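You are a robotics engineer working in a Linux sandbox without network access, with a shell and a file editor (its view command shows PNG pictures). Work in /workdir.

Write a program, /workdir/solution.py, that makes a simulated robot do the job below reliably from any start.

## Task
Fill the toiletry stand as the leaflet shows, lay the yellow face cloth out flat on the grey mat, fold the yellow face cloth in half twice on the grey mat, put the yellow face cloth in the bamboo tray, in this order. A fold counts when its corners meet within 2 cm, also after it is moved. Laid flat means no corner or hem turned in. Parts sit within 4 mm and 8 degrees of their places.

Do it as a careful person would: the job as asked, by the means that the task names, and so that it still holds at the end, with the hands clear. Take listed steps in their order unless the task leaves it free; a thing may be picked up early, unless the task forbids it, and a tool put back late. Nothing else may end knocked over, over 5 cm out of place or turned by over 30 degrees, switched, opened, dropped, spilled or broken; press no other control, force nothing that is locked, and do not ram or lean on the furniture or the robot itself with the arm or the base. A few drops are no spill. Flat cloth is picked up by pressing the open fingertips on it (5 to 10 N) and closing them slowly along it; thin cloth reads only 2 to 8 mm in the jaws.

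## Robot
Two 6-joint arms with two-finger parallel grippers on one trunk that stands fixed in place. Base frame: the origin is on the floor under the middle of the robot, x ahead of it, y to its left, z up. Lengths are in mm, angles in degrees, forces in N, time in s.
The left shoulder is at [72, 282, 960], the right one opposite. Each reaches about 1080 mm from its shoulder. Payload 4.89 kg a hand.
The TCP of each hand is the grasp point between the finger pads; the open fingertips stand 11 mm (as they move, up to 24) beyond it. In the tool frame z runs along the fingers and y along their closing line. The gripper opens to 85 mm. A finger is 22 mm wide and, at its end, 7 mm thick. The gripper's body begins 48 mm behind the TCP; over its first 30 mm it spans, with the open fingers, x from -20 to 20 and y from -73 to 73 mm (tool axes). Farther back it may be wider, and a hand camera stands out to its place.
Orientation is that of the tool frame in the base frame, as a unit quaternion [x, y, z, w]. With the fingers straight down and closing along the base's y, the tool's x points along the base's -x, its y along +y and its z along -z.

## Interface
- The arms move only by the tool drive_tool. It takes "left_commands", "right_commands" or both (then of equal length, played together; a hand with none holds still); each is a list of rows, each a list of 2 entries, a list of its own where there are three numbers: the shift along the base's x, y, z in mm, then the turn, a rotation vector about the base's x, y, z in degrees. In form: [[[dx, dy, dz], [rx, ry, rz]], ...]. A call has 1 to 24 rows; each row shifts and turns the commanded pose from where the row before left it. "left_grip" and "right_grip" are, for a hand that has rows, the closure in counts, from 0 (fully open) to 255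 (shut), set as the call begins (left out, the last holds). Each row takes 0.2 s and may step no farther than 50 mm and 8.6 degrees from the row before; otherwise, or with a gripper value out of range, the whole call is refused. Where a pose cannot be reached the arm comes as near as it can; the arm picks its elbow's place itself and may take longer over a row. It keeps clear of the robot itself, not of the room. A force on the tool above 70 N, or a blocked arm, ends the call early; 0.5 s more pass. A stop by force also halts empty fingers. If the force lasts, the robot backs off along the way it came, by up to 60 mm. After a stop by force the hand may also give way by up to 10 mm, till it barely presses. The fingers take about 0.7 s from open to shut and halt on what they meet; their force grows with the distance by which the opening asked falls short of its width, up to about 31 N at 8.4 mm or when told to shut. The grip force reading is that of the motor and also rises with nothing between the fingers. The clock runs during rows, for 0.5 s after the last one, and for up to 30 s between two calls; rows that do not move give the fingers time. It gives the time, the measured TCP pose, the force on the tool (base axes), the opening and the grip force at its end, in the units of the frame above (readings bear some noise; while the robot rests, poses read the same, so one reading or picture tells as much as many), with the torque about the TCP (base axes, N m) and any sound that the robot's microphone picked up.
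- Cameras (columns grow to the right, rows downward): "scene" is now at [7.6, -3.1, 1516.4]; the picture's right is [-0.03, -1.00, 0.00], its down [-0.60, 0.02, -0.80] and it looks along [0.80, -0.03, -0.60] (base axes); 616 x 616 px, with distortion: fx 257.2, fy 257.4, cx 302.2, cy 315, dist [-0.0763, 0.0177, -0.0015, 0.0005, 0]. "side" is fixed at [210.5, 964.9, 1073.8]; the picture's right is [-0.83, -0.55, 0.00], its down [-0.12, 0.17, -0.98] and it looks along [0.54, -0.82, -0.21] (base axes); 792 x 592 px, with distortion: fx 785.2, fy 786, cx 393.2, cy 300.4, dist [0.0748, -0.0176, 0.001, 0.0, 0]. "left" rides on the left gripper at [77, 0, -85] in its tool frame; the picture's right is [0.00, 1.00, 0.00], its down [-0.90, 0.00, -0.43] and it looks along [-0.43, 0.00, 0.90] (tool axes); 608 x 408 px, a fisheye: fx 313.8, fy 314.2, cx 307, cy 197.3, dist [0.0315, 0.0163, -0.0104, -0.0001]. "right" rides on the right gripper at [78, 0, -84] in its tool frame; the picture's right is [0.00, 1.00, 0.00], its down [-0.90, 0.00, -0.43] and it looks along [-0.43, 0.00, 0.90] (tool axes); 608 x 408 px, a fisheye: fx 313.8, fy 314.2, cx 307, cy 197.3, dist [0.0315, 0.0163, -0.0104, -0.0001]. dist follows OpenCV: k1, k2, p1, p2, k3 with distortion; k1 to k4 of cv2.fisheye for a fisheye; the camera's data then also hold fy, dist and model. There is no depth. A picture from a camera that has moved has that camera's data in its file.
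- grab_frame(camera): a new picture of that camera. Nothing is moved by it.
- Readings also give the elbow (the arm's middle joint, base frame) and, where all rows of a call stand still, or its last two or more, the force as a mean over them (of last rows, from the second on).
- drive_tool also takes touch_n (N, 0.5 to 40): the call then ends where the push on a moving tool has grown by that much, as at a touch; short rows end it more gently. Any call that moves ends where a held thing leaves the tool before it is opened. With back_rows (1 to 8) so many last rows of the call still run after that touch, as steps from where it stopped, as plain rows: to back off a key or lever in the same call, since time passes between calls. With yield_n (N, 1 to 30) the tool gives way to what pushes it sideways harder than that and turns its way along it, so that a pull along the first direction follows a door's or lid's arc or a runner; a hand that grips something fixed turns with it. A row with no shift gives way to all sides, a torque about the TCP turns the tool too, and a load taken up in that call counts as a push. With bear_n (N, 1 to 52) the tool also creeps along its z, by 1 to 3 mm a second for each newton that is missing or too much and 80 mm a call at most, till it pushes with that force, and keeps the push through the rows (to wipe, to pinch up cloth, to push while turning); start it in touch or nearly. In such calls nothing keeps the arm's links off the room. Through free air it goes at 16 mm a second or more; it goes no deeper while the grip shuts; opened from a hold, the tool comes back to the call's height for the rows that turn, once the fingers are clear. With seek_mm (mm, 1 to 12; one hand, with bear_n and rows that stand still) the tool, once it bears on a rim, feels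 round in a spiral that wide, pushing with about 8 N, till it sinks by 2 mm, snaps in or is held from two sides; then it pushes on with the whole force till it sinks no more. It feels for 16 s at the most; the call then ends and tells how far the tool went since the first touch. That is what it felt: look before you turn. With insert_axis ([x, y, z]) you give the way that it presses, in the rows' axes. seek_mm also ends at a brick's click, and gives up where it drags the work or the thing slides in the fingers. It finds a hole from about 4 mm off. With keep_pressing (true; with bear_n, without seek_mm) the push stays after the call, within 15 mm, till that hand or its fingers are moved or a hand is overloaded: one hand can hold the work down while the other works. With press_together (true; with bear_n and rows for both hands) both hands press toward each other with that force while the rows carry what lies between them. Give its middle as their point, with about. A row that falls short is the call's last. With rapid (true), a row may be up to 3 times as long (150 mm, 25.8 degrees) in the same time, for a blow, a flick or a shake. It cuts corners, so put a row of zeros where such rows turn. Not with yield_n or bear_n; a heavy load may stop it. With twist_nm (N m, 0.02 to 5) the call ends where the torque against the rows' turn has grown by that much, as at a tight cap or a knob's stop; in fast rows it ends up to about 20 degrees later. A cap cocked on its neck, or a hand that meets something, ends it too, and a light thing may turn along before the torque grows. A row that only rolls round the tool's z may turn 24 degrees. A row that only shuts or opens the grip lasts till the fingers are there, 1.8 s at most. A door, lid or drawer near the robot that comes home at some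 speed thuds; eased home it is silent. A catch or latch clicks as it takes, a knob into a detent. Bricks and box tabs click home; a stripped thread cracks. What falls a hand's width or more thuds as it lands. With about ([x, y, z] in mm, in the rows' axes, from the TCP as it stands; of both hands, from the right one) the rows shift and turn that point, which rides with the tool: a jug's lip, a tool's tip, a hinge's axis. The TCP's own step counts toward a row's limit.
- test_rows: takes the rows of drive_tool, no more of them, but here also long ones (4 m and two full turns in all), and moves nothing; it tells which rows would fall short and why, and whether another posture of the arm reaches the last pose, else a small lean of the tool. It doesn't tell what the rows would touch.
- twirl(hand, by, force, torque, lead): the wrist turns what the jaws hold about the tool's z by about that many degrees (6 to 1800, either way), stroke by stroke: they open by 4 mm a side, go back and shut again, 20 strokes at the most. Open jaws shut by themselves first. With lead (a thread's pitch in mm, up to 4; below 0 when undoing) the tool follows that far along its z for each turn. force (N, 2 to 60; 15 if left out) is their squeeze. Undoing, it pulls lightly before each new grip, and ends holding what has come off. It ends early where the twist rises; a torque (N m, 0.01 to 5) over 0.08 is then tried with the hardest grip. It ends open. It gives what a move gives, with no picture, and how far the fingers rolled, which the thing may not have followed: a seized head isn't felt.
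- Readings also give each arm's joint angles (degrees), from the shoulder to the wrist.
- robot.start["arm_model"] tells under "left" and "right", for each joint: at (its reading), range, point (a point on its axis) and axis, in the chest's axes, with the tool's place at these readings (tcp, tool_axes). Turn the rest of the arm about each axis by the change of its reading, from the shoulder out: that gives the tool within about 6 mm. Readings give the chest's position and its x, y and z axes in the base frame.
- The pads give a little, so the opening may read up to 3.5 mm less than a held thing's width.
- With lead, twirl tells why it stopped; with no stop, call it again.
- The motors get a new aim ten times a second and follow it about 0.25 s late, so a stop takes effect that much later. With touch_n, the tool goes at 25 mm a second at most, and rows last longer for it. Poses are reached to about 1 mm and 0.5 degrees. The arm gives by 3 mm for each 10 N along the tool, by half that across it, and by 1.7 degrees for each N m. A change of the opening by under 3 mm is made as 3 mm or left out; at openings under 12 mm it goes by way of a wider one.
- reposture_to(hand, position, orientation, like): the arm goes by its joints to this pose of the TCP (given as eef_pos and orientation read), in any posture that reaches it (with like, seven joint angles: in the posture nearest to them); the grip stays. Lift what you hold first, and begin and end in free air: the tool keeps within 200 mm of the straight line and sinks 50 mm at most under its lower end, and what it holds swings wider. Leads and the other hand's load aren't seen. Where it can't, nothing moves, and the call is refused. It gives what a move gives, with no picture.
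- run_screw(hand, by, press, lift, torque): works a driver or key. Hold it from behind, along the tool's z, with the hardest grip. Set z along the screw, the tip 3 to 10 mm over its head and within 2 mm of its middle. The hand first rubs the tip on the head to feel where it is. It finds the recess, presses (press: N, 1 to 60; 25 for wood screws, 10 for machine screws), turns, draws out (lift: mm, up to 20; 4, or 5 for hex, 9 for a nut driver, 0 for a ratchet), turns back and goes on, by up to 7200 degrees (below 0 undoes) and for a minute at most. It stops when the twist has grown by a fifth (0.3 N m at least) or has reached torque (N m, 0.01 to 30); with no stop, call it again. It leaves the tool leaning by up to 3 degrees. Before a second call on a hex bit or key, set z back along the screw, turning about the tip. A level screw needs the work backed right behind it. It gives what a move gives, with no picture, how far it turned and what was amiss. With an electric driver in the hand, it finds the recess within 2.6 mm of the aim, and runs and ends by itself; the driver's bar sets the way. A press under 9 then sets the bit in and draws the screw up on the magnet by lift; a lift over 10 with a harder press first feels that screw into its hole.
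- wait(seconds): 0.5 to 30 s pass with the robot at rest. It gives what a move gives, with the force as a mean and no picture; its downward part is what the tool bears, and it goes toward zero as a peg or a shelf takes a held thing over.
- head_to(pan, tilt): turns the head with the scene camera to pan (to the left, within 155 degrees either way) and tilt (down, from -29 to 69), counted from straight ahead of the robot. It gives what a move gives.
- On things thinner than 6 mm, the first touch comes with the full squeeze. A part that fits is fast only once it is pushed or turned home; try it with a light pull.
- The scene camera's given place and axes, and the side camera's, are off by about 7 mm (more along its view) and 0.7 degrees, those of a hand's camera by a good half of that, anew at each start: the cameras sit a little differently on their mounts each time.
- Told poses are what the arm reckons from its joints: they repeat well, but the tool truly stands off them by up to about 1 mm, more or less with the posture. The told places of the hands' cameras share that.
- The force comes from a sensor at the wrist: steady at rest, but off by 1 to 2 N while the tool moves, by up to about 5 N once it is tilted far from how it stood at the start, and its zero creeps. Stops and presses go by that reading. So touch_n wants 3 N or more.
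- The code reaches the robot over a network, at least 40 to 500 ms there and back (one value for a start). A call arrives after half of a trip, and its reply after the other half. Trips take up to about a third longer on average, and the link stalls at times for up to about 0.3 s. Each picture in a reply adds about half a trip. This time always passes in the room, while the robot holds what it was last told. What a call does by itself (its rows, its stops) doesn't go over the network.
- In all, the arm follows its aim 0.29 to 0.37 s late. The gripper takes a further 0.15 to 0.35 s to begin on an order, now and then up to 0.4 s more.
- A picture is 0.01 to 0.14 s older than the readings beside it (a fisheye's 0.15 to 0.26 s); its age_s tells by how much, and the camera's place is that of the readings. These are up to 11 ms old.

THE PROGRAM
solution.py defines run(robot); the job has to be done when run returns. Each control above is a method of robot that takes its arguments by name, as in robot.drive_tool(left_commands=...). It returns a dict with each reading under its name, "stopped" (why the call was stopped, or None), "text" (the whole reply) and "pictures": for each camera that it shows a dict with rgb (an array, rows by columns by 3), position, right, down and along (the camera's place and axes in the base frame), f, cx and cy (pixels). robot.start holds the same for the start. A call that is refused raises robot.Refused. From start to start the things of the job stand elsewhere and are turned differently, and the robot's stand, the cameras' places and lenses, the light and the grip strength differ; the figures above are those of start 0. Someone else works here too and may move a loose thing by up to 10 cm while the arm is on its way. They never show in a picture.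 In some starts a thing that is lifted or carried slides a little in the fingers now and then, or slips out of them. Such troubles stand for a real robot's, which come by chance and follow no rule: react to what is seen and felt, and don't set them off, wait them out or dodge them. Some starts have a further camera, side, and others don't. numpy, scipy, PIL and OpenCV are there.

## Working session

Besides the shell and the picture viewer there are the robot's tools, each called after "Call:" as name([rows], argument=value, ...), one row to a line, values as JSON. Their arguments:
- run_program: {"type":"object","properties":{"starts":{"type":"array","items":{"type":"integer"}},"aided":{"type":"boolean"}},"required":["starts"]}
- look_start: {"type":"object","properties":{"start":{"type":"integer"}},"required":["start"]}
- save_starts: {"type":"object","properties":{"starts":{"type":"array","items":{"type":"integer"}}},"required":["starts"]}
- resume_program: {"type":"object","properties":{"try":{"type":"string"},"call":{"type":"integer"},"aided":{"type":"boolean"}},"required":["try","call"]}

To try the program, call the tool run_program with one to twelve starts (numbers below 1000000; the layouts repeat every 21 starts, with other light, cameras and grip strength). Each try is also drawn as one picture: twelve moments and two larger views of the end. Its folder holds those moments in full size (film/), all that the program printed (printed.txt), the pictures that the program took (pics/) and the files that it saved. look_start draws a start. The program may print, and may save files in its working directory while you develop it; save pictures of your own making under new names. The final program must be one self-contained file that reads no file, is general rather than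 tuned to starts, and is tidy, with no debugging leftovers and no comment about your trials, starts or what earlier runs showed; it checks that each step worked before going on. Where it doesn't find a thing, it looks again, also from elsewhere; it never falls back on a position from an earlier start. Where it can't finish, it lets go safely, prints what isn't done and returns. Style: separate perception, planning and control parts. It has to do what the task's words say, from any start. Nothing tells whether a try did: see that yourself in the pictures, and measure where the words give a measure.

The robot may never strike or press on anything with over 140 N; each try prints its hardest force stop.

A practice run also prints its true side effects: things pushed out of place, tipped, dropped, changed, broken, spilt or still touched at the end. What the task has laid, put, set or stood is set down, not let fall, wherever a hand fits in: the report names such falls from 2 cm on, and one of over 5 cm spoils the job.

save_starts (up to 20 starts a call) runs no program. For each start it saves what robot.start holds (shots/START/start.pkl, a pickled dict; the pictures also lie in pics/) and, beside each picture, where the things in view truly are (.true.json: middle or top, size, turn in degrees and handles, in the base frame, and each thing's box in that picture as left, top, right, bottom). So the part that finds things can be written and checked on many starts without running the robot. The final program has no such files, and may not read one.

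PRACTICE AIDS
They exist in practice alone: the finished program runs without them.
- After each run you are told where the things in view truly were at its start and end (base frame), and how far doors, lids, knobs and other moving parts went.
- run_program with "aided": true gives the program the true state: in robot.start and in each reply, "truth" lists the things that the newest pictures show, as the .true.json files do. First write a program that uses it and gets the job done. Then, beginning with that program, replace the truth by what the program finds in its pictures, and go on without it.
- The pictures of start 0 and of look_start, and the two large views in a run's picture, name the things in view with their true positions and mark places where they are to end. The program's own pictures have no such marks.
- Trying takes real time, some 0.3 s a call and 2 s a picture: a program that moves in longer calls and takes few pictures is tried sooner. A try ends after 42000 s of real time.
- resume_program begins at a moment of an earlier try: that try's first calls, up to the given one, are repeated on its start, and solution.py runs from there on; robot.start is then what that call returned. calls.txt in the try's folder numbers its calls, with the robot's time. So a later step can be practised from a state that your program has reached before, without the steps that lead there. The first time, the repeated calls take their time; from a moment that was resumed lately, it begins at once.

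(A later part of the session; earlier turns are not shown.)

View /tmp/m.png

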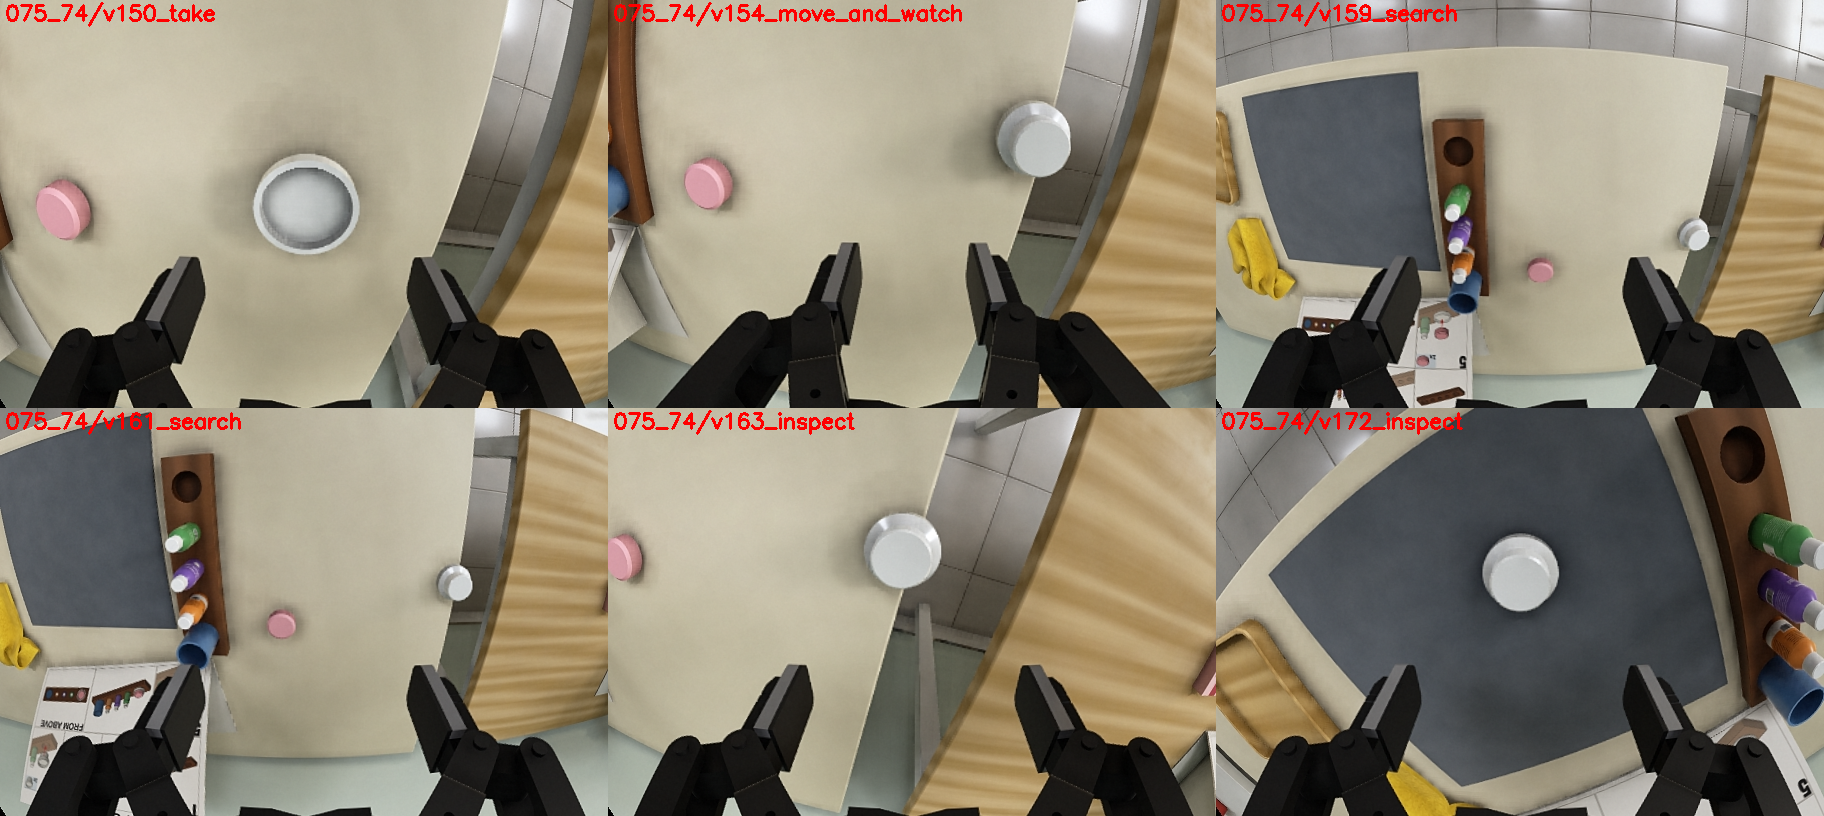

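```bash
cd /workdir/dev/src; cat 24_cloth.py 26_judge.py 32_plan_cloth.py
```

```text
# ------------------------------------------------------------------------------------------------------
# The cloth
# ------------------------------------------------------------------------------------------------------

@dataclass(frozen=True)
class Tip:
    """A pointed place of the cloth's outline: the point, where its two edges would meet, and their directions."""
    index: int
    pos: np.ndarray
    apex: np.ndarray
    edges: np.ndarray

    @property
    def angle(self):
        return (bearing(self.edges[0]) - bearing(self.edges[1])) % 360

    @property
    def inward(self):
        return unit(self.edges.sum(0))

    @property
    def flaw(self):
        """How unlike a true corner of the cloth it is: under 1 for most of those, over 2 for most folds."""
        return abs(self.angle - 90) / 25 + norm(self.apex - self.pos) / 6


class Cloth:
    """The cloth's outline from above, counter-clockwise with a point every millimetre, and which of
    its points are true edges rather than the border of the picture or of the hand."""

    def __init__(self, outline, seen, z):
        self.outline, self.seen, self.z = outline, seen, z
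        self.centre = outline.mean(0)

    @property
    def is_whole(self):
        return bool(self.seen.mean() > 0.98)

    def depth_at(self, point):
        """How far a point lies inside the outline."""
        return cv2.pointPolygonTest(self.outline.astype(np.float32), tuple(map(float, point)), True)

    def stretch(self, first, last):
        """The outline from one index on to another."""
        return self.outline[np.arange(first, first + (last - first) % len(self.outline) + 1) % len(self.outline)]

    def bends(self, legs, bluntest):
        """The indices where the outline turns outward most sharply, measured over legs of a length."""
        before, after = (np.roll(self.outline, shift, 0) - self.outline for shift in (legs, -legs))
        angles = np.degrees(np.arctan2(cross(after, before), (before * after).sum(1))) % 360
        peaks = (angles < bluntest) & (angles == minimum_filter1d(angles, round(1.4 * legs), mode="wrap"))
        return np.flatnonzero(peaks & minimum_filter1d(self.seen, 2 * legs - 3, mode="wrap"))

    @cached_property
    def tips(self):
        tips = []
        for i in self.bends(22, 150):
            lines = [line_through(self.stretch(i - 39, i - 8)), line_through(self.stretch(i + 8, i + 39))]
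            edges = np.array([direction * np.sign(direction @ (middle - self.outline[i])) for middle, direction in lines])
            if 20 < (bearing(edges[0]) - bearing(edges[1])) % 360 < 150:
                apex, near = crossing(*lines), self.stretch(i - 15, i + 15)
                tips.append(Tip(int(i), near[norm(near - apex, axis=1).argmin()], apex, edges))
        return tips

    def bow(self, tip, other):
        """How far the outline strays from the straight line between two tips, on its straighter way round."""
        return min(float(np.abs(cross(self.stretch(a.index, b.index) - a.pos, unit(b.pos - a.pos))).max())
                   for a, b in ((tip, other), (other, tip)))

    @cached_property
    def corners(self):
        """The four-sided figure that fits the outline: far left, near left, near right, far right."""
        rect = enclosing_rect(self.outline, 0.0)
        corners = []
        for signs in ((1, 1), (-1, 1), (-1, -1), (1, -1)):
            local = rect.to_local(self.outline) / rect.size * signs
            halves = [(local[:, axis] > 0) & (np.abs(local[:, 1 - axis] - 0.22) < 0.17) for axis in (0, 1)]
            if min(half.sum() for half in halves) < 10:
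                return rect.corners
            corners.append(crossing(*(line_through(self.outline[half]) for half in halves)))
        return np.array(corners)

    @property
    def corner_points(self):
        """The outline's own corners, in the figure's order: truer than the figure's where the sides bow."""
        diagonals = unit(self.corners - self.centre)
        return self.outline[(self.outline @ diagonals.T).argmax(0)] + CLOTH_THICKNESS / 2 * diagonals

    def corners_from(self, direction):
        """The figure's corners, counter-clockwise from the one that lies farthest in a direction."""
        return np.roll(self.corners, -np.argmax(self.corners @ direction), 0)

    @property
    def sides(self):
        """The lengths of the figure's sides: left, near, right, far."""
        return norm(self.corners - np.roll(self.corners, -1, 0), axis=1)

    @property
    def size(self):
        """The figure's depth (from near to far) and width."""
        return self.sides.reshape(2, 2).mean(0)

    @property
    def bluntness(self):
        """How far the outline stays from the figure's corners, at the worst."""
        return float(norm(self.corners[:, None] - self.outline, axis=2).min(1).max())

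    @property
    def waviness(self):
        """How far the outline strays from the figure's sides, at the worst."""
        return float(np.abs(beyond_hull(self.corners, self.outline)).max())


def find_cloth(view, z):
    """The cloth, taken to lie at a height, or None."""
    plan = Plan(view, view.to_plane(view.centre, z), 480, z)
    clear = plan.of(view.clear) > 0.99
    outlines = plan.outlines(opened(clear & (plan.of(view.yellowness) > CLOTH_YELLOWNESS), 1))
    if not outlines or area_of(outlines[0]) < (CLOTH_SIDE / 4) ** 2:
        return None
    ring = gaussian_filter1d(outlines[0], 1.0, axis=0, mode="wrap")
    ring = np.vstack([ring, ring[:1]])
    run = np.concatenate([[0], np.cumsum(norm(np.diff(ring, axis=0), axis=1))])
    outline = np.stack([np.interp(np.arange(run[-1]), run, ring[:, axis]) for axis in (0, 1)], -1)
    inland = cv2.erode(clear.astype(np.float32), disc(4), borderValue=0)
    return Cloth(outline, pick(inland, outline - plan.corner) > 0.5, z)


def judge_flat(cloth, mat):
    """Whether the cloth lies on the mat with no corner or hem turned in."""
    return bool(cloth.is_whole and np.abs(cloth.sides - CLOTH_SIDE - 2).max() < 9 and cloth.bluntness < 9
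                and cloth.waviness < 10 and mat.outside_by(cloth.corners).max() < 0)


def judge_folded(cloth, layers_deep, layers_wide):
    """Whether the outline is that of the cloth folded so often each way, with its corners together."""
    excess = cloth.size - CLOTH_SIDE / np.array([layers_deep, layers_wide])
    return bool(cloth.is_whole and -18 < excess.min() and excess.max() < 20 and cloth.bluntness < 22
                and cloth.waviness < 18)


def find_top_edge(view, corner, along, inward, z):
    """The line on which the uppermost layer ends near a corner: the innermost straight step from shade to light."""
    depths, slopes, run = np.arange(-15, 40, 0.5), np.arange(-0.24, 0.25, 0.04), np.arange(15.0, 55.0)
    across = depths[:, None, None] + slopes[:, None] * (run - run.mean())
    probes = at_height(corner + across[..., None] * inward + run[:, None] * along, z)
    tone = np.log(view.sample(view.lightness, probes) + 6)
    steps = np.percentile(tone[3:] - tone[:-3], 30, axis=2)
    strongest = steps.max(1)
    peaks = np.flatnonzero((strongest > 0.03) & (strongest == maximum_filter1d(strongest, 7)))
    i = peaks[-1] if len(peaks) else strongest.argmax()
    return corner + depths[i:i + 4].mean() * inward + run.mean() * along, unit(along + slopes[steps[i].argmax()] * inward)


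def find_corner_gap(view, corner, inward, z):
    """How far apart the layers end at a corner of the folded cloth. The uppermost layer's corner counts,
    and all those that stand out of the outline."""
    cloth = find_cloth(view, z)
    if cloth is None or abs(cloth.depth_at(corner)) > 25:
        return np.inf
    sides = heading(bearing(inward) + np.array([-45, 45]))
    top = crossing(find_top_edge(view, corner, *sides, z), find_top_edge(view, corner, *sides[::-1], z))
    near = np.flatnonzero(norm(cloth.outline - corner, axis=1) < 50)
    outermost = near[(cloth.outline[near] @ inward).argmin()]
    ends = np.vstack([top, cloth.outline[outermost], cloth.outline[np.intersect1d(cloth.bends(5, 140), near)]])
    return float(norm(ends[:, None] - ends, axis=2).max())


def judge_unmoved(view, cloth):
    """Whether the cloth under the hand still has its outline where it was."""
    outward = -left_of(unit(np.roll(cloth.outline, -8, 0) - np.roll(cloth.outline, 8, 0)))
    inside, outside = (at_height(cloth.outline + way * 12 * outward, cloth.z) for way in (-1, 1))
    near = norm(cloth.outline - view.hand_pose.pos[:2], axis=1) < 90
    visible = near & cloth.seen & (view.sample(view.clear, inside) > 0.9) & (view.sample(view.clear, outside) > 0.9)
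    wrong = view.sample(view.yellowness, inside) < view.sample(view.yellowness, outside) + 0.15
    return bool((wrong & visible).sum() < 20 + 0.5 * visible.sum())


# ------------------------------------------------------------------------------------------------------
# Spreading, folding and carrying the cloth
# ------------------------------------------------------------------------------------------------------

SHUT_TIPS = 23.0
FROM_SIDE, FROM_HEM = 16.0, 20.0    # where a corner is pinched
OVERHANG = 36.0                     # how far the folded cloth's corner is pushed over the table's edge


@dataclass(frozen=True)
class Pinch:
    """Poses just over the cloth for one hand or both and how wide the fingers begin; then the openings by
    which they gather the cloth, and how the hands advance with each of these."""
    poses: dict
    opening: float = 42.0
    gathering: tuple = (16.0,)
    advance: tuple = (0.0, 0.0, 0.0)


@dataclass(frozen=True)
class Surroundings:
    """The mat, the table's edge, and what the hands have to keep clear of."""
    mat: Rect
    edge: Edge
    bodies: list
    boxes: list

    def allows(self, hand, pose, opening):
        fingertips = pose.to_base([[0, side * opening / 2, SHUT_TIPS] for side in (1, -1)])
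        return (self.edge.overhang(fingertips).max() < -10 and yaw_is_possible(hand, pose.pos, pose.yaw)
                and wrist_span(hand, pose) <= LONGEST_SPAN + 1
                and all(clearance(pose, share * opening, self.bodies, self.boxes) > 0 for share in (1, 0.5, 0)))


def tips_of(pose):
    return pose.to_base([0, 0, SHUT_TIPS])


def tips_at(hand, xy, z, yaw, lean=(0.0, 0.0)):
    """A pose within reach that has the shut fingertips at a point."""
    tips = at_height(xy, z)
    pose = Pose(tips, yaw, lean)
    pose = within_reach(hand, pose.moved(tips - tips_of(pose)))
    return pose.moved(tips - tips_of(pose))


def level_pinch(hand, xy, z, yaw):
    """Like tips_at, but it leans sideways first to gain reach, which leaves both fingertips at one height."""
    sideways = heading(yaw) * np.sign(heading(yaw) @ outward_from(hand, xy))
    poses = [tips_at(hand, xy, z, yaw, lean * sideways) for lean in range(0, 19, 2)]
    return min(poses, key=lambda pose: slant_of(pose) + norm(pose.lean) / 10)


def slant_of(pose):
    """By how many degrees the closing line is off the level."""
    return float(np.degrees(np.arcsin(abs(pose.axes[2, 1]))))


def plan_tip_pinch(hand, tip, around, liked_yaw):
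    """A pinch at a tip: across one of its hems if it looks like a true corner, else along its middle; or None."""
    grips = [(tip.pos + FROM_HEM * tip.inward, tip.inward)]
    if tip.flaw < 1.1:
        grips = [(tip.apex + FROM_SIDE * along + FROM_HEM * across, across)
                 for along, across in (tip.edges, tip.edges[::-1])]
    poses = [level_pinch(hand, place, around.mat.z + 11, yaw)
             for place, across in grips for yaw in yaws_closing_along(across, liked_yaw)]
    poses = [pose for pose in poses if around.allows(hand, pose, Pinch.opening)]
    if not poses:
        return None
    return Pinch({hand: min(poses, key=lambda pose: abs(pose.yaw - liked_yaw) + 15 * slant_of(pose))})


def plan_first_tip(cloth, around, shunned):
    """The tip by which the right hand is to lift the cloth, and its pinch; or None."""
    def cost(tip):
        return tip.flaw + norm(tip.pos - around.mat.centre) / 150 + 2 * sum(norm(tip.pos - at) < 55 for at in shunned)

    for tip in sorted(cloth.tips, key=cost):
        pinch = plan_tip_pinch("right", tip, around, 0)
        if pinch:
            return tip, pinch
    return None


def plan_middle_pinch(cloth, around):
    """A pinch of either hand well inside the cloth, to fetch it from where its tips cannot be had; or None."""
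    places = sorted((cloth.centre + cloth.outline[::40]) / 2, key=lambda place: norm(place - around.mat.centre))
    for place, yaw in product([cloth.centre] + places, (0, 45, -45, 90)):
        hand = "left" if place[1] > 0 else "right"
        pose = level_pinch(hand, place, around.mat.z + 11, yaw)
        if cloth.depth_at(place) > Pinch.opening / 2 and around.allows(hand, pose, Pinch.opening):
            return Pinch({hand: pose})
    return None


def plan_unfurling(pose, tip, mat, tray):
    """The right hand's way to let the cloth hang from one tip, and its way to lay it across the mat,
    which ends short of the tray."""
    start, way, top = tips_of(pose)[:2], heading(-105), mat.centre + [-10, 120]
    yaw = pose.yaw + wrap(bearing(way) - bearing(-tip.inward))
    if not yaw_is_possible("right", top, yaw):
        yaw = wrap(yaw, 180)
    hanging = [tips_at("right", start + share * (top - start), mat.z + height, pose.yaw + share * (yaw - pose.yaw))
               for share, height in ((0.05, 240), (0.3, 400), (1, 384))]
    end = 350 - np.clip(20 - tray.outside_by(top + 350 * way), 0, 60)
    laying = [tips_at("right", top + run * way, mat.z + height, yaw) for run, height in ((90, 254), (230, 114), (end, 54))]
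    return hanging, laying


def plan_second_tip(cloth, held, around):
    """A pinch of the left hand at the side of a cloth that the right hand holds at one end, or None."""
    if not cloth.tips:
        return None
    tail = max(cloth.tips, key=lambda tip: norm(tip.pos - held))
    sides = [tip for tip in cloth.tips if tip is not tail and 0.7 < norm(tip.pos - held) / CLOTH_SIDE < 1.23]
    for tip in sorted(sides, key=lambda tip: 15 * tip.flaw - abs(cross(unit(tail.pos - held), tip.pos - held))):
        pinch = plan_tip_pinch("left", tip, around, 150 if tip.pos[0] > around.mat.centre[0] else 0)
        if pinch:
            return pinch
    return None


def plan_hem_pinch(left, right, inward, around):
    """A pinch across a hem by both hands, at the corners that end it; or None."""
    along, poses = unit(left - right), {}
    for hand, corner in (("left", left), ("right", right)):
        place = corner - SIDE[hand] * FROM_SIDE * along + FROM_HEM * inward
        options = [level_pinch(hand, place, around.mat.z + 9, yaw) for yaw in yaws_closing_along(inward, 90)]
        poses[hand] = next((pose for pose in options if around.allows(hand, pose, Pinch.opening)), None)
    return Pinch(poses) if all(poses.values()) else None


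def plan_corner_pair(cloth, around, shunned):
    """A pinch at the two tips that most likely are neighbouring corners, or None."""
    options = []
    for pair in combinations(cloth.tips, 2):
        left, right = sorted(pair, key=lambda tip: -tip.pos[1])
        span, skew = norm(left.apex - right.apex), abs(bearing(left.apex - right.apex) - 90)
        inward = left_of(unit(left.apex - right.apex))
        inward *= np.sign(inward @ (left.inward + right.inward))
        cost = (left.flaw + right.flaw + abs(span - CLOTH_SIDE) / 25 + cloth.bow(left, right) / 15 + 0.5 * inward[0]
                + 1.2 * sum(norm(tip.pos - at) < 55 for tip in pair for at in shunned))
        pinch = cost < 6 and skew < 55 and plan_hem_pinch(left.apex, right.apex, inward, around)
        if pinch:
            options.append((cost + skew / 60 + sum(map(slant_of, pinch.poses.values())) / 15, pinch))
    return min(options, key=lambda option: option[0])[1] if options else None


def plan_close_look(corner, inward, z):
    """A hand's pose that has its camera straight over a corner of the cloth."""
    pose = Pose(at_height(corner, z + 155), bearing(inward), -10 * inward)
    return pose.moved(pose.pos - pose.to_base(CAMERA_PLACE))


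def plan_stretching(poses, mat, away):
    """The ways of both hands, as far apart as they are, to let the cloth hang and to lay it on the mat:
    away from the robot, or toward it."""
    left, right = (tips_of(poses[hand])[:2] for hand in HANDS)
    span, turn, start = norm(left - right), wrap(90 - bearing(left - right)), mat.to_local((left + right) / 2)

    def way(stations):
        return {hand: [tips_at(hand, mat.to_base([x, y]) + SIDE[hand] * span / 2 * heading(90 - turn * (1 - share)),
                               mat.z + height, np.clip(poses[hand].yaw + share * turn, -135, 135))
                       for x, y, height, share in stations] for hand in HANDS}

    if away:
        hanging = [(*start, 90, 0), (*(start + [-120, 0]) / 2, 220, 0.5), (-150, 0, 310, 1), (-202, 0, 294, 1)]
        laying = [(-202, 0, 244, 1), (-132, 0, 224, 1), (48, 0, 64, 1), (98, 0, 21, 1), (113, 0, 16, 1)]
    else:
        hanging = [(*start, 94, 0), (*(start + [-60, 0]) / 2, 214, 0.5), (-80, -30, 344, 1), (105, -45, 344, 1)]
        laying = [(95, -45, 294, 1), (5, -40, 204, 1), (-100, -15, 74, 1), (-130, 0, 28, 1)]
    return way(hanging), way(laying)


def fold_way(hand, pose, goal, z, arc):
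    """A hand's way from where it pinched to a goal. The arc gives the share of the way, the fingertips' height
    over z and how far the fingers point back toward the crease."""
    start = tips_of(pose)[:2]
    return [tips_at(hand, start + share * (goal - start), z + height, pose.yaw, lean * unit(start - goal))
            for share, height, lean in arc]


def plan_first_fold(cloth, around):
    """The pinch of the far corners, and both hands' ways that lay them on the near ones; or None.
    They go a little to the right, since the second fold takes the inner layer farther than the outer one."""
    far_left, near_left, near_right, far_right = cloth.corner_points
    inward = unit(near_left + near_right - far_left - far_right)
    pinch = plan_hem_pinch(far_left, far_right, inward, around)
    if pinch is None:
        return None
    leftward = unit(near_left - near_right)
    goals = {"left": near_left - 59 * inward - (FROM_SIDE + 4.5) * leftward,
             "right": near_right - 55 * inward + (FROM_SIDE - 10.5) * leftward}
    arc = ((0.05, 29, 0), (0.2, 69, 0), (0.5, 99, 10), (0.8, 76, 25), (0.95, 44, 30), (1, 26, 30))
    return pinch, {hand: fold_way(hand, pinch.poses[hand], goals[hand], around.mat.z, arc) for hand in HANDS}


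def plan_second_fold(cloth, around):
    """The left hand's pinch of both layers at the left end, and its way that lays it on the right end; or None.
    The hand advances as it closes, so that the inner finger stays put and does not drag the upper layer."""
    far_left, near_left, near_right, far_right = cloth.corners
    start, end = 0.65 * near_left + 0.35 * far_left, 0.65 * near_right + 0.35 * far_right
    way = unit(end - start)
    pose = tips_at("left", start + 19 * way, around.mat.z + 11, yaws_closing_along(way, 0)[0], 9 * way)
    if not around.allows("left", pose, 50):
        return None
    arc = ((0.16, 30, -6), (0.2, 70, 0), (0.5, 105, 10), (0.8, 80, 24), (0.95, 45, 30), (1, 21, 30))
    return (Pinch({"left": pose}, 50, (38.7, 27.3, 16), at_height(7.3 * way, 0)),
            {"left": fold_way("left", pose, end - 38 * way + left_of(way), around.mat.z, arc)})


def plan_push(quarter, around):
    """The right hand's way, with the open fingertips behind the first crease, that pushes and turns the folded
    cloth till its loose corner points over the table's edge. The corners begin with that one.
    The fingers lean over the crease, so that it cannot roll up along them."""
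    edge, mat, middle = around.edge, around.mat, quarter.mean(0)
    crease = (quarter[1] + quarter[2]) / 2
    turn = wrap(bearing(edge.inward) - bearing(middle - quarter[0]))
    ahead = bearing(-left_of(quarter[2] - quarter[1]))
    run = min(0.0, edge.overhang(middle) + norm(middle - quarter[0]) - OVERHANG)
    way = heading(np.clip(wrap(ahead + turn * 0.65 - bearing(edge.inward)), -50, 50) + bearing(edge.inward))
    shift = run * way / (way @ edge.inward)
    poses = []
    for share, gap in ((0, 25), (0, 6), (0.25, 6), (0.5, 6), (0.75, 6), (1, 6)):
        yaw = ahead + share * turn
        pose = tips_at("right", middle + share * shift + (norm(crease - middle) + gap) * heading(yaw), mat.z + 7, yaw,
                       22 * heading(yaw))
        poses.append(pose.moved((SHUT_TIPS - tip_length(FULL_OPENING)) * pose.axes[:, 2]))
    return poses


def plan_edge_grip(quarter, around):
    """The right hand's pose with one finger under the loose corner and one over it; None unless it overhangs enough."""
    corner, inward = quarter[0], unit(quarter[2] - quarter[0])
    overhang = around.edge.overhang(corner)
    if overhang < OVERHANG - 5:
        return None
    place = corner + min(40, overhang + 2) * inward + 5 * left_of(inward)
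    return tips_at("right", place, around.mat.z + 6, yaws_closing_along(inward, -90)[0], 60 * inward)


def plan_carry(grip, tray, mat):
    """The right hand's way to lift the folded cloth by a corner, and its way to lay it along the tray's diagonal."""
    start, inward, length = tips_of(grip)[:2], unit(grip.lean), 170.0
    lifting = [tips_at("right", start + run * inward, mat.z + height, grip.yaw, grip.lean)
               for run, height in ((3, 39), (25, 90), (76, 158), (94, length + 55))]
    turn = wrap(tray.yaw + 25 - bearing(inward), 90) + 20
    inward, floor = heading(bearing(inward) + turn), tray.z - TRAY_HEIGHT + TRAY_FLOOR
    middle = tray.centre + 7 * left_of(inward)
    laying = [tips_at("right", middle + run * inward, floor + height, grip.yaw + turn, lean * inward)
              for run, height, lean in ((65, length + 55, 60), (65, 156, 60), (35, 128, 60), (-7, 82, 60),
                                        (-43, 41, 50), (-55, 24, 40))]
    return {"right": lifting}, {"right": laying}
```

```bash
cd /workdir/dev/src; cat 54_cloth.py; cd ..; ls; cat f1d.py stages.py
```

```text
class ClothJob:
    """Spreads the cloth on the mat, folds it twice and lays it in the tray."""

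    MOST_STEPS = 80
    ALLOWED_GAPS = (17.0, 20.0)      # between a fold's corners as the camera shows them: at first, and at the most
    PRESS = 7.0
    EMPTY, FOUR_LAYERS = 1.5, 7.0    # the least that the jaws read with one layer and with four

    def __init__(self, place, bodies, stand):
        self.place, self.arms, self.mat = place, place.arms, place.mat
        self.bodies, self.stand, self.tray = bodies, stand, None
        self.safe_height, self.allowed_gap = place.table_z + 170, self.ALLOWED_GAPS[0]
        self.shunned, self.stretchings = [], 0    # places not to pinch again at once; stretchings in a row

    @property
    def around(self):
        return Surroundings(self.mat, self.place.edge, self.bodies, [self.stand] + walls_of(self.tray))

    def run(self):
        """Look at the cloth and do the step that is due, till it lies folded in the tray."""
        self.locate_tray()
        folds = 0
        for step in range(self.MOST_STEPS):
            self.allowed_gap = np.interp(step, [0.2 * self.MOST_STEPS, 0.8 * self.MOST_STEPS], self.ALLOWED_GAPS)
            cloth = self.locate_cloth(layers=2 ** folds)
            if folds == 2 and self.is_folded_twice(cloth, -self.mat.axes.sum(0)):
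                if self.take_to_tray(cloth):
                    return
                folds = 0
            elif folds and self.is_folded_once(cloth):
                folds = 1 + self.fold(cloth, plan_second_fold(cloth, self.around), 30)
            elif judge_flat(cloth, self.mat):
                self.shunned, self.stretchings = [], 0
                folds = int(self.fold(cloth, plan_first_fold(cloth, self.around), 25))
            else:
                folds = 0
                self.spread(cloth)
        raise Trouble("the cloth does not stay flat or folded")

    # Looking

    def aside(self, hand):
        return self.place.above_mat(-200, 430 * SIDE[hand], 300)

    def stand_aside(self, hands):
        for hand in hands:
            if norm(self.arms.pose(hand).pos - self.aside(hand).pos) > 20:
                self.arms.travel({hand: self.aside(hand)}, self.safe_height)

    def view_from(self, hand, pose):
        """A picture from a pose, with the other hand out of the way."""
        self.arms.travel({hand: pose, OTHER[hand]: self.aside(OTHER[hand])}, self.safe_height, FULL_OPENING)
        return self.arms.look(hand)

    def locate_tray(self):
        for lookout in ((-60, -330, 360), (-120, -300, 300), (-40, -420, 360), (0, -240, 360), (-120, -450, 300)):
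            view = self.view_from("right", self.place.above_mat(*lookout))
            self.tray = find_tray(view, self.place.region(0, -350, (700, 700)))
            if self.tray:
                return
        raise Trouble("the tray is not to be seen")

    def over_mat(self):
        return self.place.above_mat(-110, 10, 375, 0, (6, 0))

    def locate_cloth(self, layers):
        """The cloth: on the mat, or else wherever it lies."""
        z = self.mat.z + CLOTH_THICKNESS * (layers - 0.4)
        cloth = find_cloth(self.view_from("left", self.over_mat()), z)
        if cloth and cloth.is_whole and self.mat.outside_by(cloth.centre) < 0:
            return cloth
        for lookout in ((40, -330, 330), (-170, -330, 360), (40, -100, 360), (-40, -520, 360), (-170, 100, 360)):
            cloth = cloth or find_cloth(self.view_from("right", self.place.above_mat(*lookout)), z)
        if cloth is None:
            raise Trouble("the cloth is not to be seen")
        for _ in range(3):
            hand = "left" if cloth.centre[1] > 0 else "right"
            cloth = find_cloth(self.view_from(hand, Pose(at_height(cloth.centre - [70, 0], z + 330))), z) or cloth
            if cloth.is_whole:
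                break
        return cloth

    def gap_at(self, hand, cloth, direction):
        """How far apart the layers end at the corner that lies farthest in a direction, seen from close above."""
        corner, after, _, before = cloth.corners_from(direction)
        inward = unit(unit(after - corner) + unit(before - corner))
        return find_corner_gap(self.view_from(hand, plan_close_look(corner, inward, cloth.z)), corner, inward, cloth.z)

    def is_folded_once(self, cloth):
        """The near side's length tells of a lower corner that the upper layer overshoots and hides."""
        return judge_folded(cloth, 2, 1) and cloth.sides[1] < CLOTH_SIDE + 14 and all(
            self.gap_at(hand, cloth, [-1, SIDE[hand]] @ self.mat.axes) <= self.ALLOWED_GAPS[1] for hand in HANDS)

    def is_folded_twice(self, cloth, toward_loose_corner):
        return judge_folded(cloth, 2, 2) and self.gap_at("right", cloth, toward_loose_corner) <= self.allowed_gap

    # Handling

    def holding(self, hands):
        return [hand for hand in hands if self.EMPTY < self.arms.opening(hand) < 30]

    def pinch(self, pinch, cloth):
        """Press the open fingertips on the cloth and close them along it. Says whether all hold cloth."""
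        hands = list(pinch.poses)
        self.stand_aside([hand for hand in HANDS if hand not in hands + self.holding(HANDS)])
        above = {hand: pose.up(45) for hand, pose in pinch.poses.items()}
        if self.arms.travel(above, self.safe_height, pinch.opening) or not judge_unmoved(self.arms.look(hands[0]), cloth):
            return False
        down = {hand: [pose] for hand, pose in pinch.poses.items()}
        if self.arms.move(down, step=5, touch_n=self.PRESS) == "fell short":
            return False
        for _ in range(4):
            self.arms.bear(hands, self.PRESS)
            if all(self.arms.force(hand)[2] > 0.6 * self.PRESS for hand in hands):
                break
        for opening in pinch.gathering:
            self.arms.move({hand: [self.arms.pose(hand).moved(pinch.advance)] for hand in hands},
                           dict.fromkeys(hands, opening), settle=1, bear_n=self.PRESS)
        self.arms.set_opening(hands, 0)
        self.arms.move({hand: [self.arms.pose(hand).up(14)] for hand in hands}, step=7, settle=1)
        return self.holding(hands) == hands

    def lead(self, ways, step=22):
        """Move hands that hold the cloth. Says whether they got there and still hold it."""
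        return not self.arms.move(ways, step=step, settle=1) and self.holding(ways) == list(ways)

    def release(self, hands, opening=40):
        """Open the fingers and draw them out of the cloth, backward along their length and up."""
        self.arms.set_opening(hands, opening)
        ways = {}
        for hand in hands:
            pose = self.arms.pose(hand)
            back = at_height(-pose.axes[:2, 2], 0)
            ways[hand] = [pose.moved(30 * back).up(25), pose.moved(60 * back).up(120)]
        self.arms.move(ways, step=20)

    def give_up_hold(self):
        """Let go of the cloth; if it hangs from a hand or is held beside the mat, first lay it on the mat."""
        hands = self.holding(HANDS)
        places = [tips_of(self.arms.pose(hand)) for hand in hands]
        if any(place[2] > self.mat.z + 70 or self.mat.outside_by(place) > 0 for place in places):
            hand = hands[-1]
            self.release([OTHER[hand]])
            self.stand_aside([OTHER[hand]])
            pose = self.arms.pose(hand)
            way = [self.place.above_mat(x, SIDE[hand] * y, height, pose.yaw)
                   for x, y, height in ((50, -40, 400), (-100, 100, 55))]
            self.arms.go(hand, pose.at(at_height(pose.pos, self.mat.z + 400)), *way, step=25)
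            self.release([hand])
        else:
            self.release(HANDS)

    # The steps

    def spread(self, cloth):
        """Lift the cloth and lay it on the mat flatter than it was: by two corners if they show, else by a tip."""
        pinch = plan_corner_pair(cloth, self.around, self.shunned) if self.stretchings < 3 else None
        tip, tip_pinch = plan_first_tip(cloth, self.around, self.shunned) or (None, None)
        self.stretchings = self.stretchings + 1 if pinch else 0
        if pinch:
            done = self.pinch(pinch, cloth) and self.stretch(away=True)
        elif tip:
            pinch = tip_pinch
            done = self.pinch(pinch, cloth) and self.unfurl(tip)
        else:
            pinch = plan_middle_pinch(cloth, self.around)
            if pinch is None:
                raise Trouble("the cloth lies where the hands cannot pinch it")
            done = self.pinch(pinch, cloth) and self.lead({hand: [pose.up(100)] for hand, pose in pinch.poses.items()})
        if done:
            self.shunned = [tips_of(self.arms.pose(hand))[:2] for hand in self.holding(HANDS)]
        else:
            self.shunned = self.shunned[-4:] + [tips_of(pose)[:2] for pose in pinch.poses.values()]
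        self.give_up_hold()

    def stretch(self, away):
        """Let the cloth hang between both hands and lay it on the mat."""
        def poses():
            return {hand: self.arms.pose(hand) for hand in HANDS}

        if not self.lead(plan_stretching(poses(), self.mat, away)[0], 30):
            return False
        slack = CLOTH_SIDE - 2 * FROM_SIDE + 6 - norm(tips_of(poses()["left"]) - tips_of(poses()["right"]))
        if slack > 0:
            apart = {hand: [pose.moved([0, SIDE[hand] * slack / 2, 0])] for hand, pose in poses().items()}
            self.arms.move(apart, step=1.5, touch_n=3)
        return self.lead(plan_stretching(poses(), self.mat, away)[1], 25)

    def unfurl(self, tip):
        """Draw the cloth out across the mat by one tip; then take it by a second one too, and stretch it."""
        hanging, laying = plan_unfurling(self.arms.pose("right"), tip, self.mat, self.tray)
        if not (self.lead({"right": hanging}, 35) and self.lead({"right": laying}, 25)):
            return False
        self.arms.travel({"left": self.over_mat()}, self.safe_height, FULL_OPENING)
        cloth = find_cloth(self.arms.look("left"), self.mat.z + 3)
        pinch = cloth and plan_second_tip(cloth, self.arms.pose("right").pos[:2], self.around)
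        return pinch is None or self.pinch(pinch, cloth) and self.stretch(away=False)

    def fold(self, cloth, plan, opening):
        """Carry a fold out and open the fingers so far. Says whether they took the cloth all the way."""
        if plan is None:
            self.spread(cloth)
            return False
        pinch, ways = plan
        if not (self.pinch(pinch, cloth) and self.lead(ways, 20)):
            self.give_up_hold()
            return False
        self.release(list(ways), opening)
        return True

    def push(self, way):
        """Set the open fingertips down behind the folded cloth and push it over the mat."""
        self.stand_aside(["left"])
        self.arms.travel({"right": way[0].up(42)}, self.safe_height, FULL_OPENING)
        if not self.arms.go("right", way[0].up(1), step=4, touch_n=4):
            self.arms.go("right", *way, step=7, settle=1)
        pose = self.arms.pose("right")
        pose = pose.moved(at_height(12 * heading(pose.yaw), 3))
        self.arms.go("right", pose, pose.up(60), step=20)

    def grip_at_edge(self, grip):
        """Take the overhanging corner from above and below; the lower finger comes from beneath it, as it may droop.
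        Says whether the jaws hold all four layers."""
        before, beneath = (grip.moved(at_height(run * unit(grip.lean), -10)) for run in (-70, 9))
        self.arms.travel({"right": before}, self.safe_height, FULL_OPENING)
        if not self.arms.go("right", beneath, step=5, touch_n=6, settle=1):
            self.arms.set_opening(["right"], 58)
            self.arms.go("right", grip, step=5, settle=1)
            self.arms.set_opening(["right"], 0)
            if self.FOUR_LAYERS < self.arms.opening("right") < 30:
                return True
            self.arms.set_opening(["right"], FULL_OPENING)
        self.arms.go("right", before, step=10)
        return False

    def pick_folded(self, cloth):
        """Push the corner where all layers end over the table's edge, and take it there. Gives the grip, or None."""
        quarter = cloth.corners_from(-self.mat.axes.sum(0))
        for _ in range(5):
            way = plan_push(quarter, self.around)
            if plan_edge_grip(quarter, self.around) is None:
                self.push(way)
            self.locate_tray()
            view = self.view_from("right", Pose(way[-1].pos + at_height(-70 * heading(way[-1].yaw), 217)))
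            cloth = find_cloth(view, self.mat.z + 10)
            if not (cloth and judge_folded(cloth, 2, 2)):
                return None
            quarter = cloth.corners_from(-heading(way[-1].yaw + 45))
            grip = plan_edge_grip(quarter, self.around)
            if grip and self.grip_at_edge(grip):
                return grip
        return None

    def take_to_tray(self, cloth):
        """Lay the folded cloth in the tray. Says whether it lies in there, still folded."""
        grip = self.pick_folded(cloth)
        if grip is None:
            return False
        lifting, laying = plan_carry(grip, self.tray, self.mat)
        if not (self.lead(lifting, 20) and self.lead(laying, 16)):
            self.give_up_hold()
            return False
        self.arms.set_opening(["right"], 36)
        pose = self.arms.pose("right")
        back = pose.moved(-50 * pose.axes[:, 2])
        self.arms.go("right", back, back.up(80), step=12)
        self.locate_tray()
        view = self.view_from("right", Pose(at_height(self.tray.centre - [50, 0], self.tray.z + 185)))
        cloth = find_cloth(view, self.tray.z - 5)
        return bool(cloth and self.tray.outside_by(cloth.outline).max() < 0 and self.is_folded_twice(cloth, -pose.lean))
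__pycache__
bench.py
build.py
cl.py
cl0.py
crop.py
cs.py
cs2.py
cs3.py
cv.py
draw.py
e073.txt
ed.py
ends.py
f1.py
f1c.py
f1d.py
f1e.py
f1f.py
f1g.py
f2.py
final_073.py
gaps.py
lg.sh
lib0.py
mont.py
names.py
opt.py
pn.py
pu.py
pv.py
queue.txt
res.py
rr.sh
seq.py
sl.py
sol.py
sp.py
spy.py
src
src_bak1
src_bak2
src_bak3
src_bak4
src_bak5
stages.py
t1.py
t2.py
t3.py
t4.py
t5.py
t6.py
t7.py
t8.py
t9.py
t_cal.py
t_cal2.py
t_cal3.py
t_cloth0.py
t_col.py
t_edge.py
t_parts.py
t_tray.py
t_tray2.py
tail_cloth.py
tail_data.py
tail_drop.py
tail_loop.py
tail_r.py
tail_s.py
tail_stand.py
tail_x.py
tail_y.py
tail_z.py
tops.py
tv.py
var.py
import sys,glob,numpy as np,re,ast
np.set_printoptions(precision=1,suppress=True,linewidth=220)
R=[]
for r in sys.argv[1:]:
  for d in sorted(glob.glob('/workdir/runs/%03d_*'%int(r))):
    c=None; st=None; L=open(d+'/log.txt').read().splitlines()
    for i,l in enumerate(L):
        if l.startswith('      C'): c=np.array(eval(l[8:l.rindex(']')+1]),float)
        if '> find_cloth Cloth([' in l: K=np.array(ast.literal_eval(l[l.index('[['):l.rindex(']]')+2]),float)
        if '> plan_first_fold (' in l:
            idx=[np.linalg.norm(c[:,:2]-k,axis=1).argmin() for k in K]; st=dict(K=K,c0=c[idx],H={}); u=K[1]-K[2]+K[0]-K[3]; u/=np.linalg.norm(u); A=np.array([[u[1],-u[0]],u])
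        if st is None: continue
        m=re.match(r'\[\d+\] (\w+) t=\d+ L\[(.*?)\].* R\[(.*?)\]',l)
        if m and m[1]=='lead': st['c1']=c[idx]; st['h1']=h
        if m and m[1]=='release' and 'c2' not in st and 'c1' in st: st['c2']=c[idx]; st['h2']=h
        if m: h=np.array([m[2].split(),m[3].split()],float)
        if '> judge_folded' in l:
            if 'c2' in st:
                f=lambda v:(v[...,:2]@A.T); F=[0,3]; N=[1,2]; c3=c[idx]
                R.append(np.array([f(c3[F]-c3[N]),f(st['c0'][F][:,:2]-st['K'][F]),f(st['c0'][N][:,:2]-st['K'][N]),f(st['c1'][F]-st['h1']),f(st['c1'][N]-st['c0'][N]),f(st['c2'][F]-st['h2']),f(st['c2'][F]-st['c2'][N]),f(c3[F]-st['c2'][F]),f(c3[N]-st['c1'][N])]).reshape(9,4))
            st=None
R=np.array(R); ok=(np.abs(R[:,0,[0,2]]).max(1)<22)&(R[:,0,[1,3]].max(1)<6); print(len(R),ok.sum()); R=R[ok]
for i,n in enumerate('gap far_err near_err far-hand drag top-hand_end gap_end release bottom_later'.split()):
    print('%-13s'%n,'mean',R[:,i].mean(0),'sd',R[:,i].std(0),'corr',np.array([np.corrcoef(R[:,i,k],R[:,0,k])[0,1] for k in range(4)]).round(2).tolist(),'corr s',np.array([np.corrcoef(R[:,i,k],R[:,0,1]+R[:,0,3])[0,1] for k in range(4)]).round(2).tolist())
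print(np.corrcoef(R[:,0].T).round(2).tolist())
s=(R[:,0,1]+R[:,0,3])/2; my=lambda i:(R[:,i,1]+R[:,i,3])/2
def reg(y,name,*X):
    A=np.c_[np.ones(len(y)),np.array(X).T]; b=np.linalg.lstsq(A,y,rcond=None)[0]; print(name,'sd %.1f -> %.1f'%(y.std(),(y-A@b).std()),b.round(2).tolist())
reg(s,'far_err',my(1)); reg(s,'far,near',my(1),my(2)); reg(s,'drag',my(4)); reg(s,'near+drag',my(2)+my(4)); reg(s,'far,near,drag',my(1),my(2),my(4)); reg(s,'farhand,near+drag',my(3),my(2)+my(4)); reg(s,'gap_end',my(6))
reg(my(4),'drag y by drag x',R[:,4,0]-R[:,4,2])
reg(s,'s by dragx',R[:,4,0]-R[:,4,2])
for k in (0,2): reg(R[:,0,k],'x%d'%k,R[:,1,k],R[:,2,k],R[:,4,k],s)
"""stages.py run : true corner offsets (cloth frame) and perceived sizes after each stage"""
import sys,glob,numpy as np,re,ast
M={}
for r in sys.argv[1:]:
  for d in sorted(glob.glob('/workdir/runs/%03d_*'%int(r))):
    L=open(d+'/log.txt').read().splitlines(); out=[]; c=None; last=None; order=None; stage='fold2'
    for i,l in enumerate(L):
        if l.startswith('      C'): c=np.array(eval(l[8:l.rindex(']')+1]))
        if '> plan_second_fold' in l: order=None; stage='fold2'
        if '> plan_push' in l or '> plan_slide' in l: stage='push'
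        if '> plan_carry' in l: stage='tray'
        if '> find_cloth Cloth([' in l: last=(re.sub(r'\s+',' ',l[l.index('(')+1:l.index(' whole')]),c,np.array(ast.literal_eval(l[l.index('[['):l.rindex(']]')+2]),float))
        m=re.search(r'> (judge_folded|judge_flat) (\w+)',l)
        if m and last and (m[2]=='True' or m[1]=='judge_folded'):
            s,q,K=last; last=None
            if m[1]=='judge_flat': out.append(f'flat {s} z{(q[:,2]-746).tolist()}')
            elif np.ptp(q[:,:2],axis=0).max()>150:
                P=q[np.argsort(-q[:,1])]; o=[np.diff(p[np.argsort(p[:,2])],axis=0)[0].tolist() for p in (P[:2],P[2:])]; out.append(f'half {m[2][0]} {s} {o}'); M.setdefault('half',[]).append(o)
            else:
                if order is None: order=np.argsort(q[:,2])
                b=q[order].astype(float); D=q[:,None]-q[None]; K=np.roll(K,-np.linalg.norm(K-q[:,:2].mean(0),axis=1).argmin(),0); u=K[2]-K[0]; a=np.arctan2(u[1],u[0])-np.pi/4
                o=b[1:]-b[0]; o[:,:2]=o[:,:2]@np.array([[np.cos(a),-np.sin(a)],[np.sin(a),np.cos(a)]]); xy=np.linalg.norm(D[...,:2],axis=2).max()
                out.append(f'{stage:5s} {m[2][0]} {s} {o.round().astype(int).tolist()} xy{xy:.0f}')
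                if xy<35: M.setdefault(stage,[]).append(o)
    if out: print(d[14:]); print('\n'.join('  '+o.replace(', ',',') for o in out))
for k,v in M.items(): print(k,len(v),'mean',np.mean(v,0).round(1).tolist(),'sd',np.std(v,0).round(1).tolist())
```

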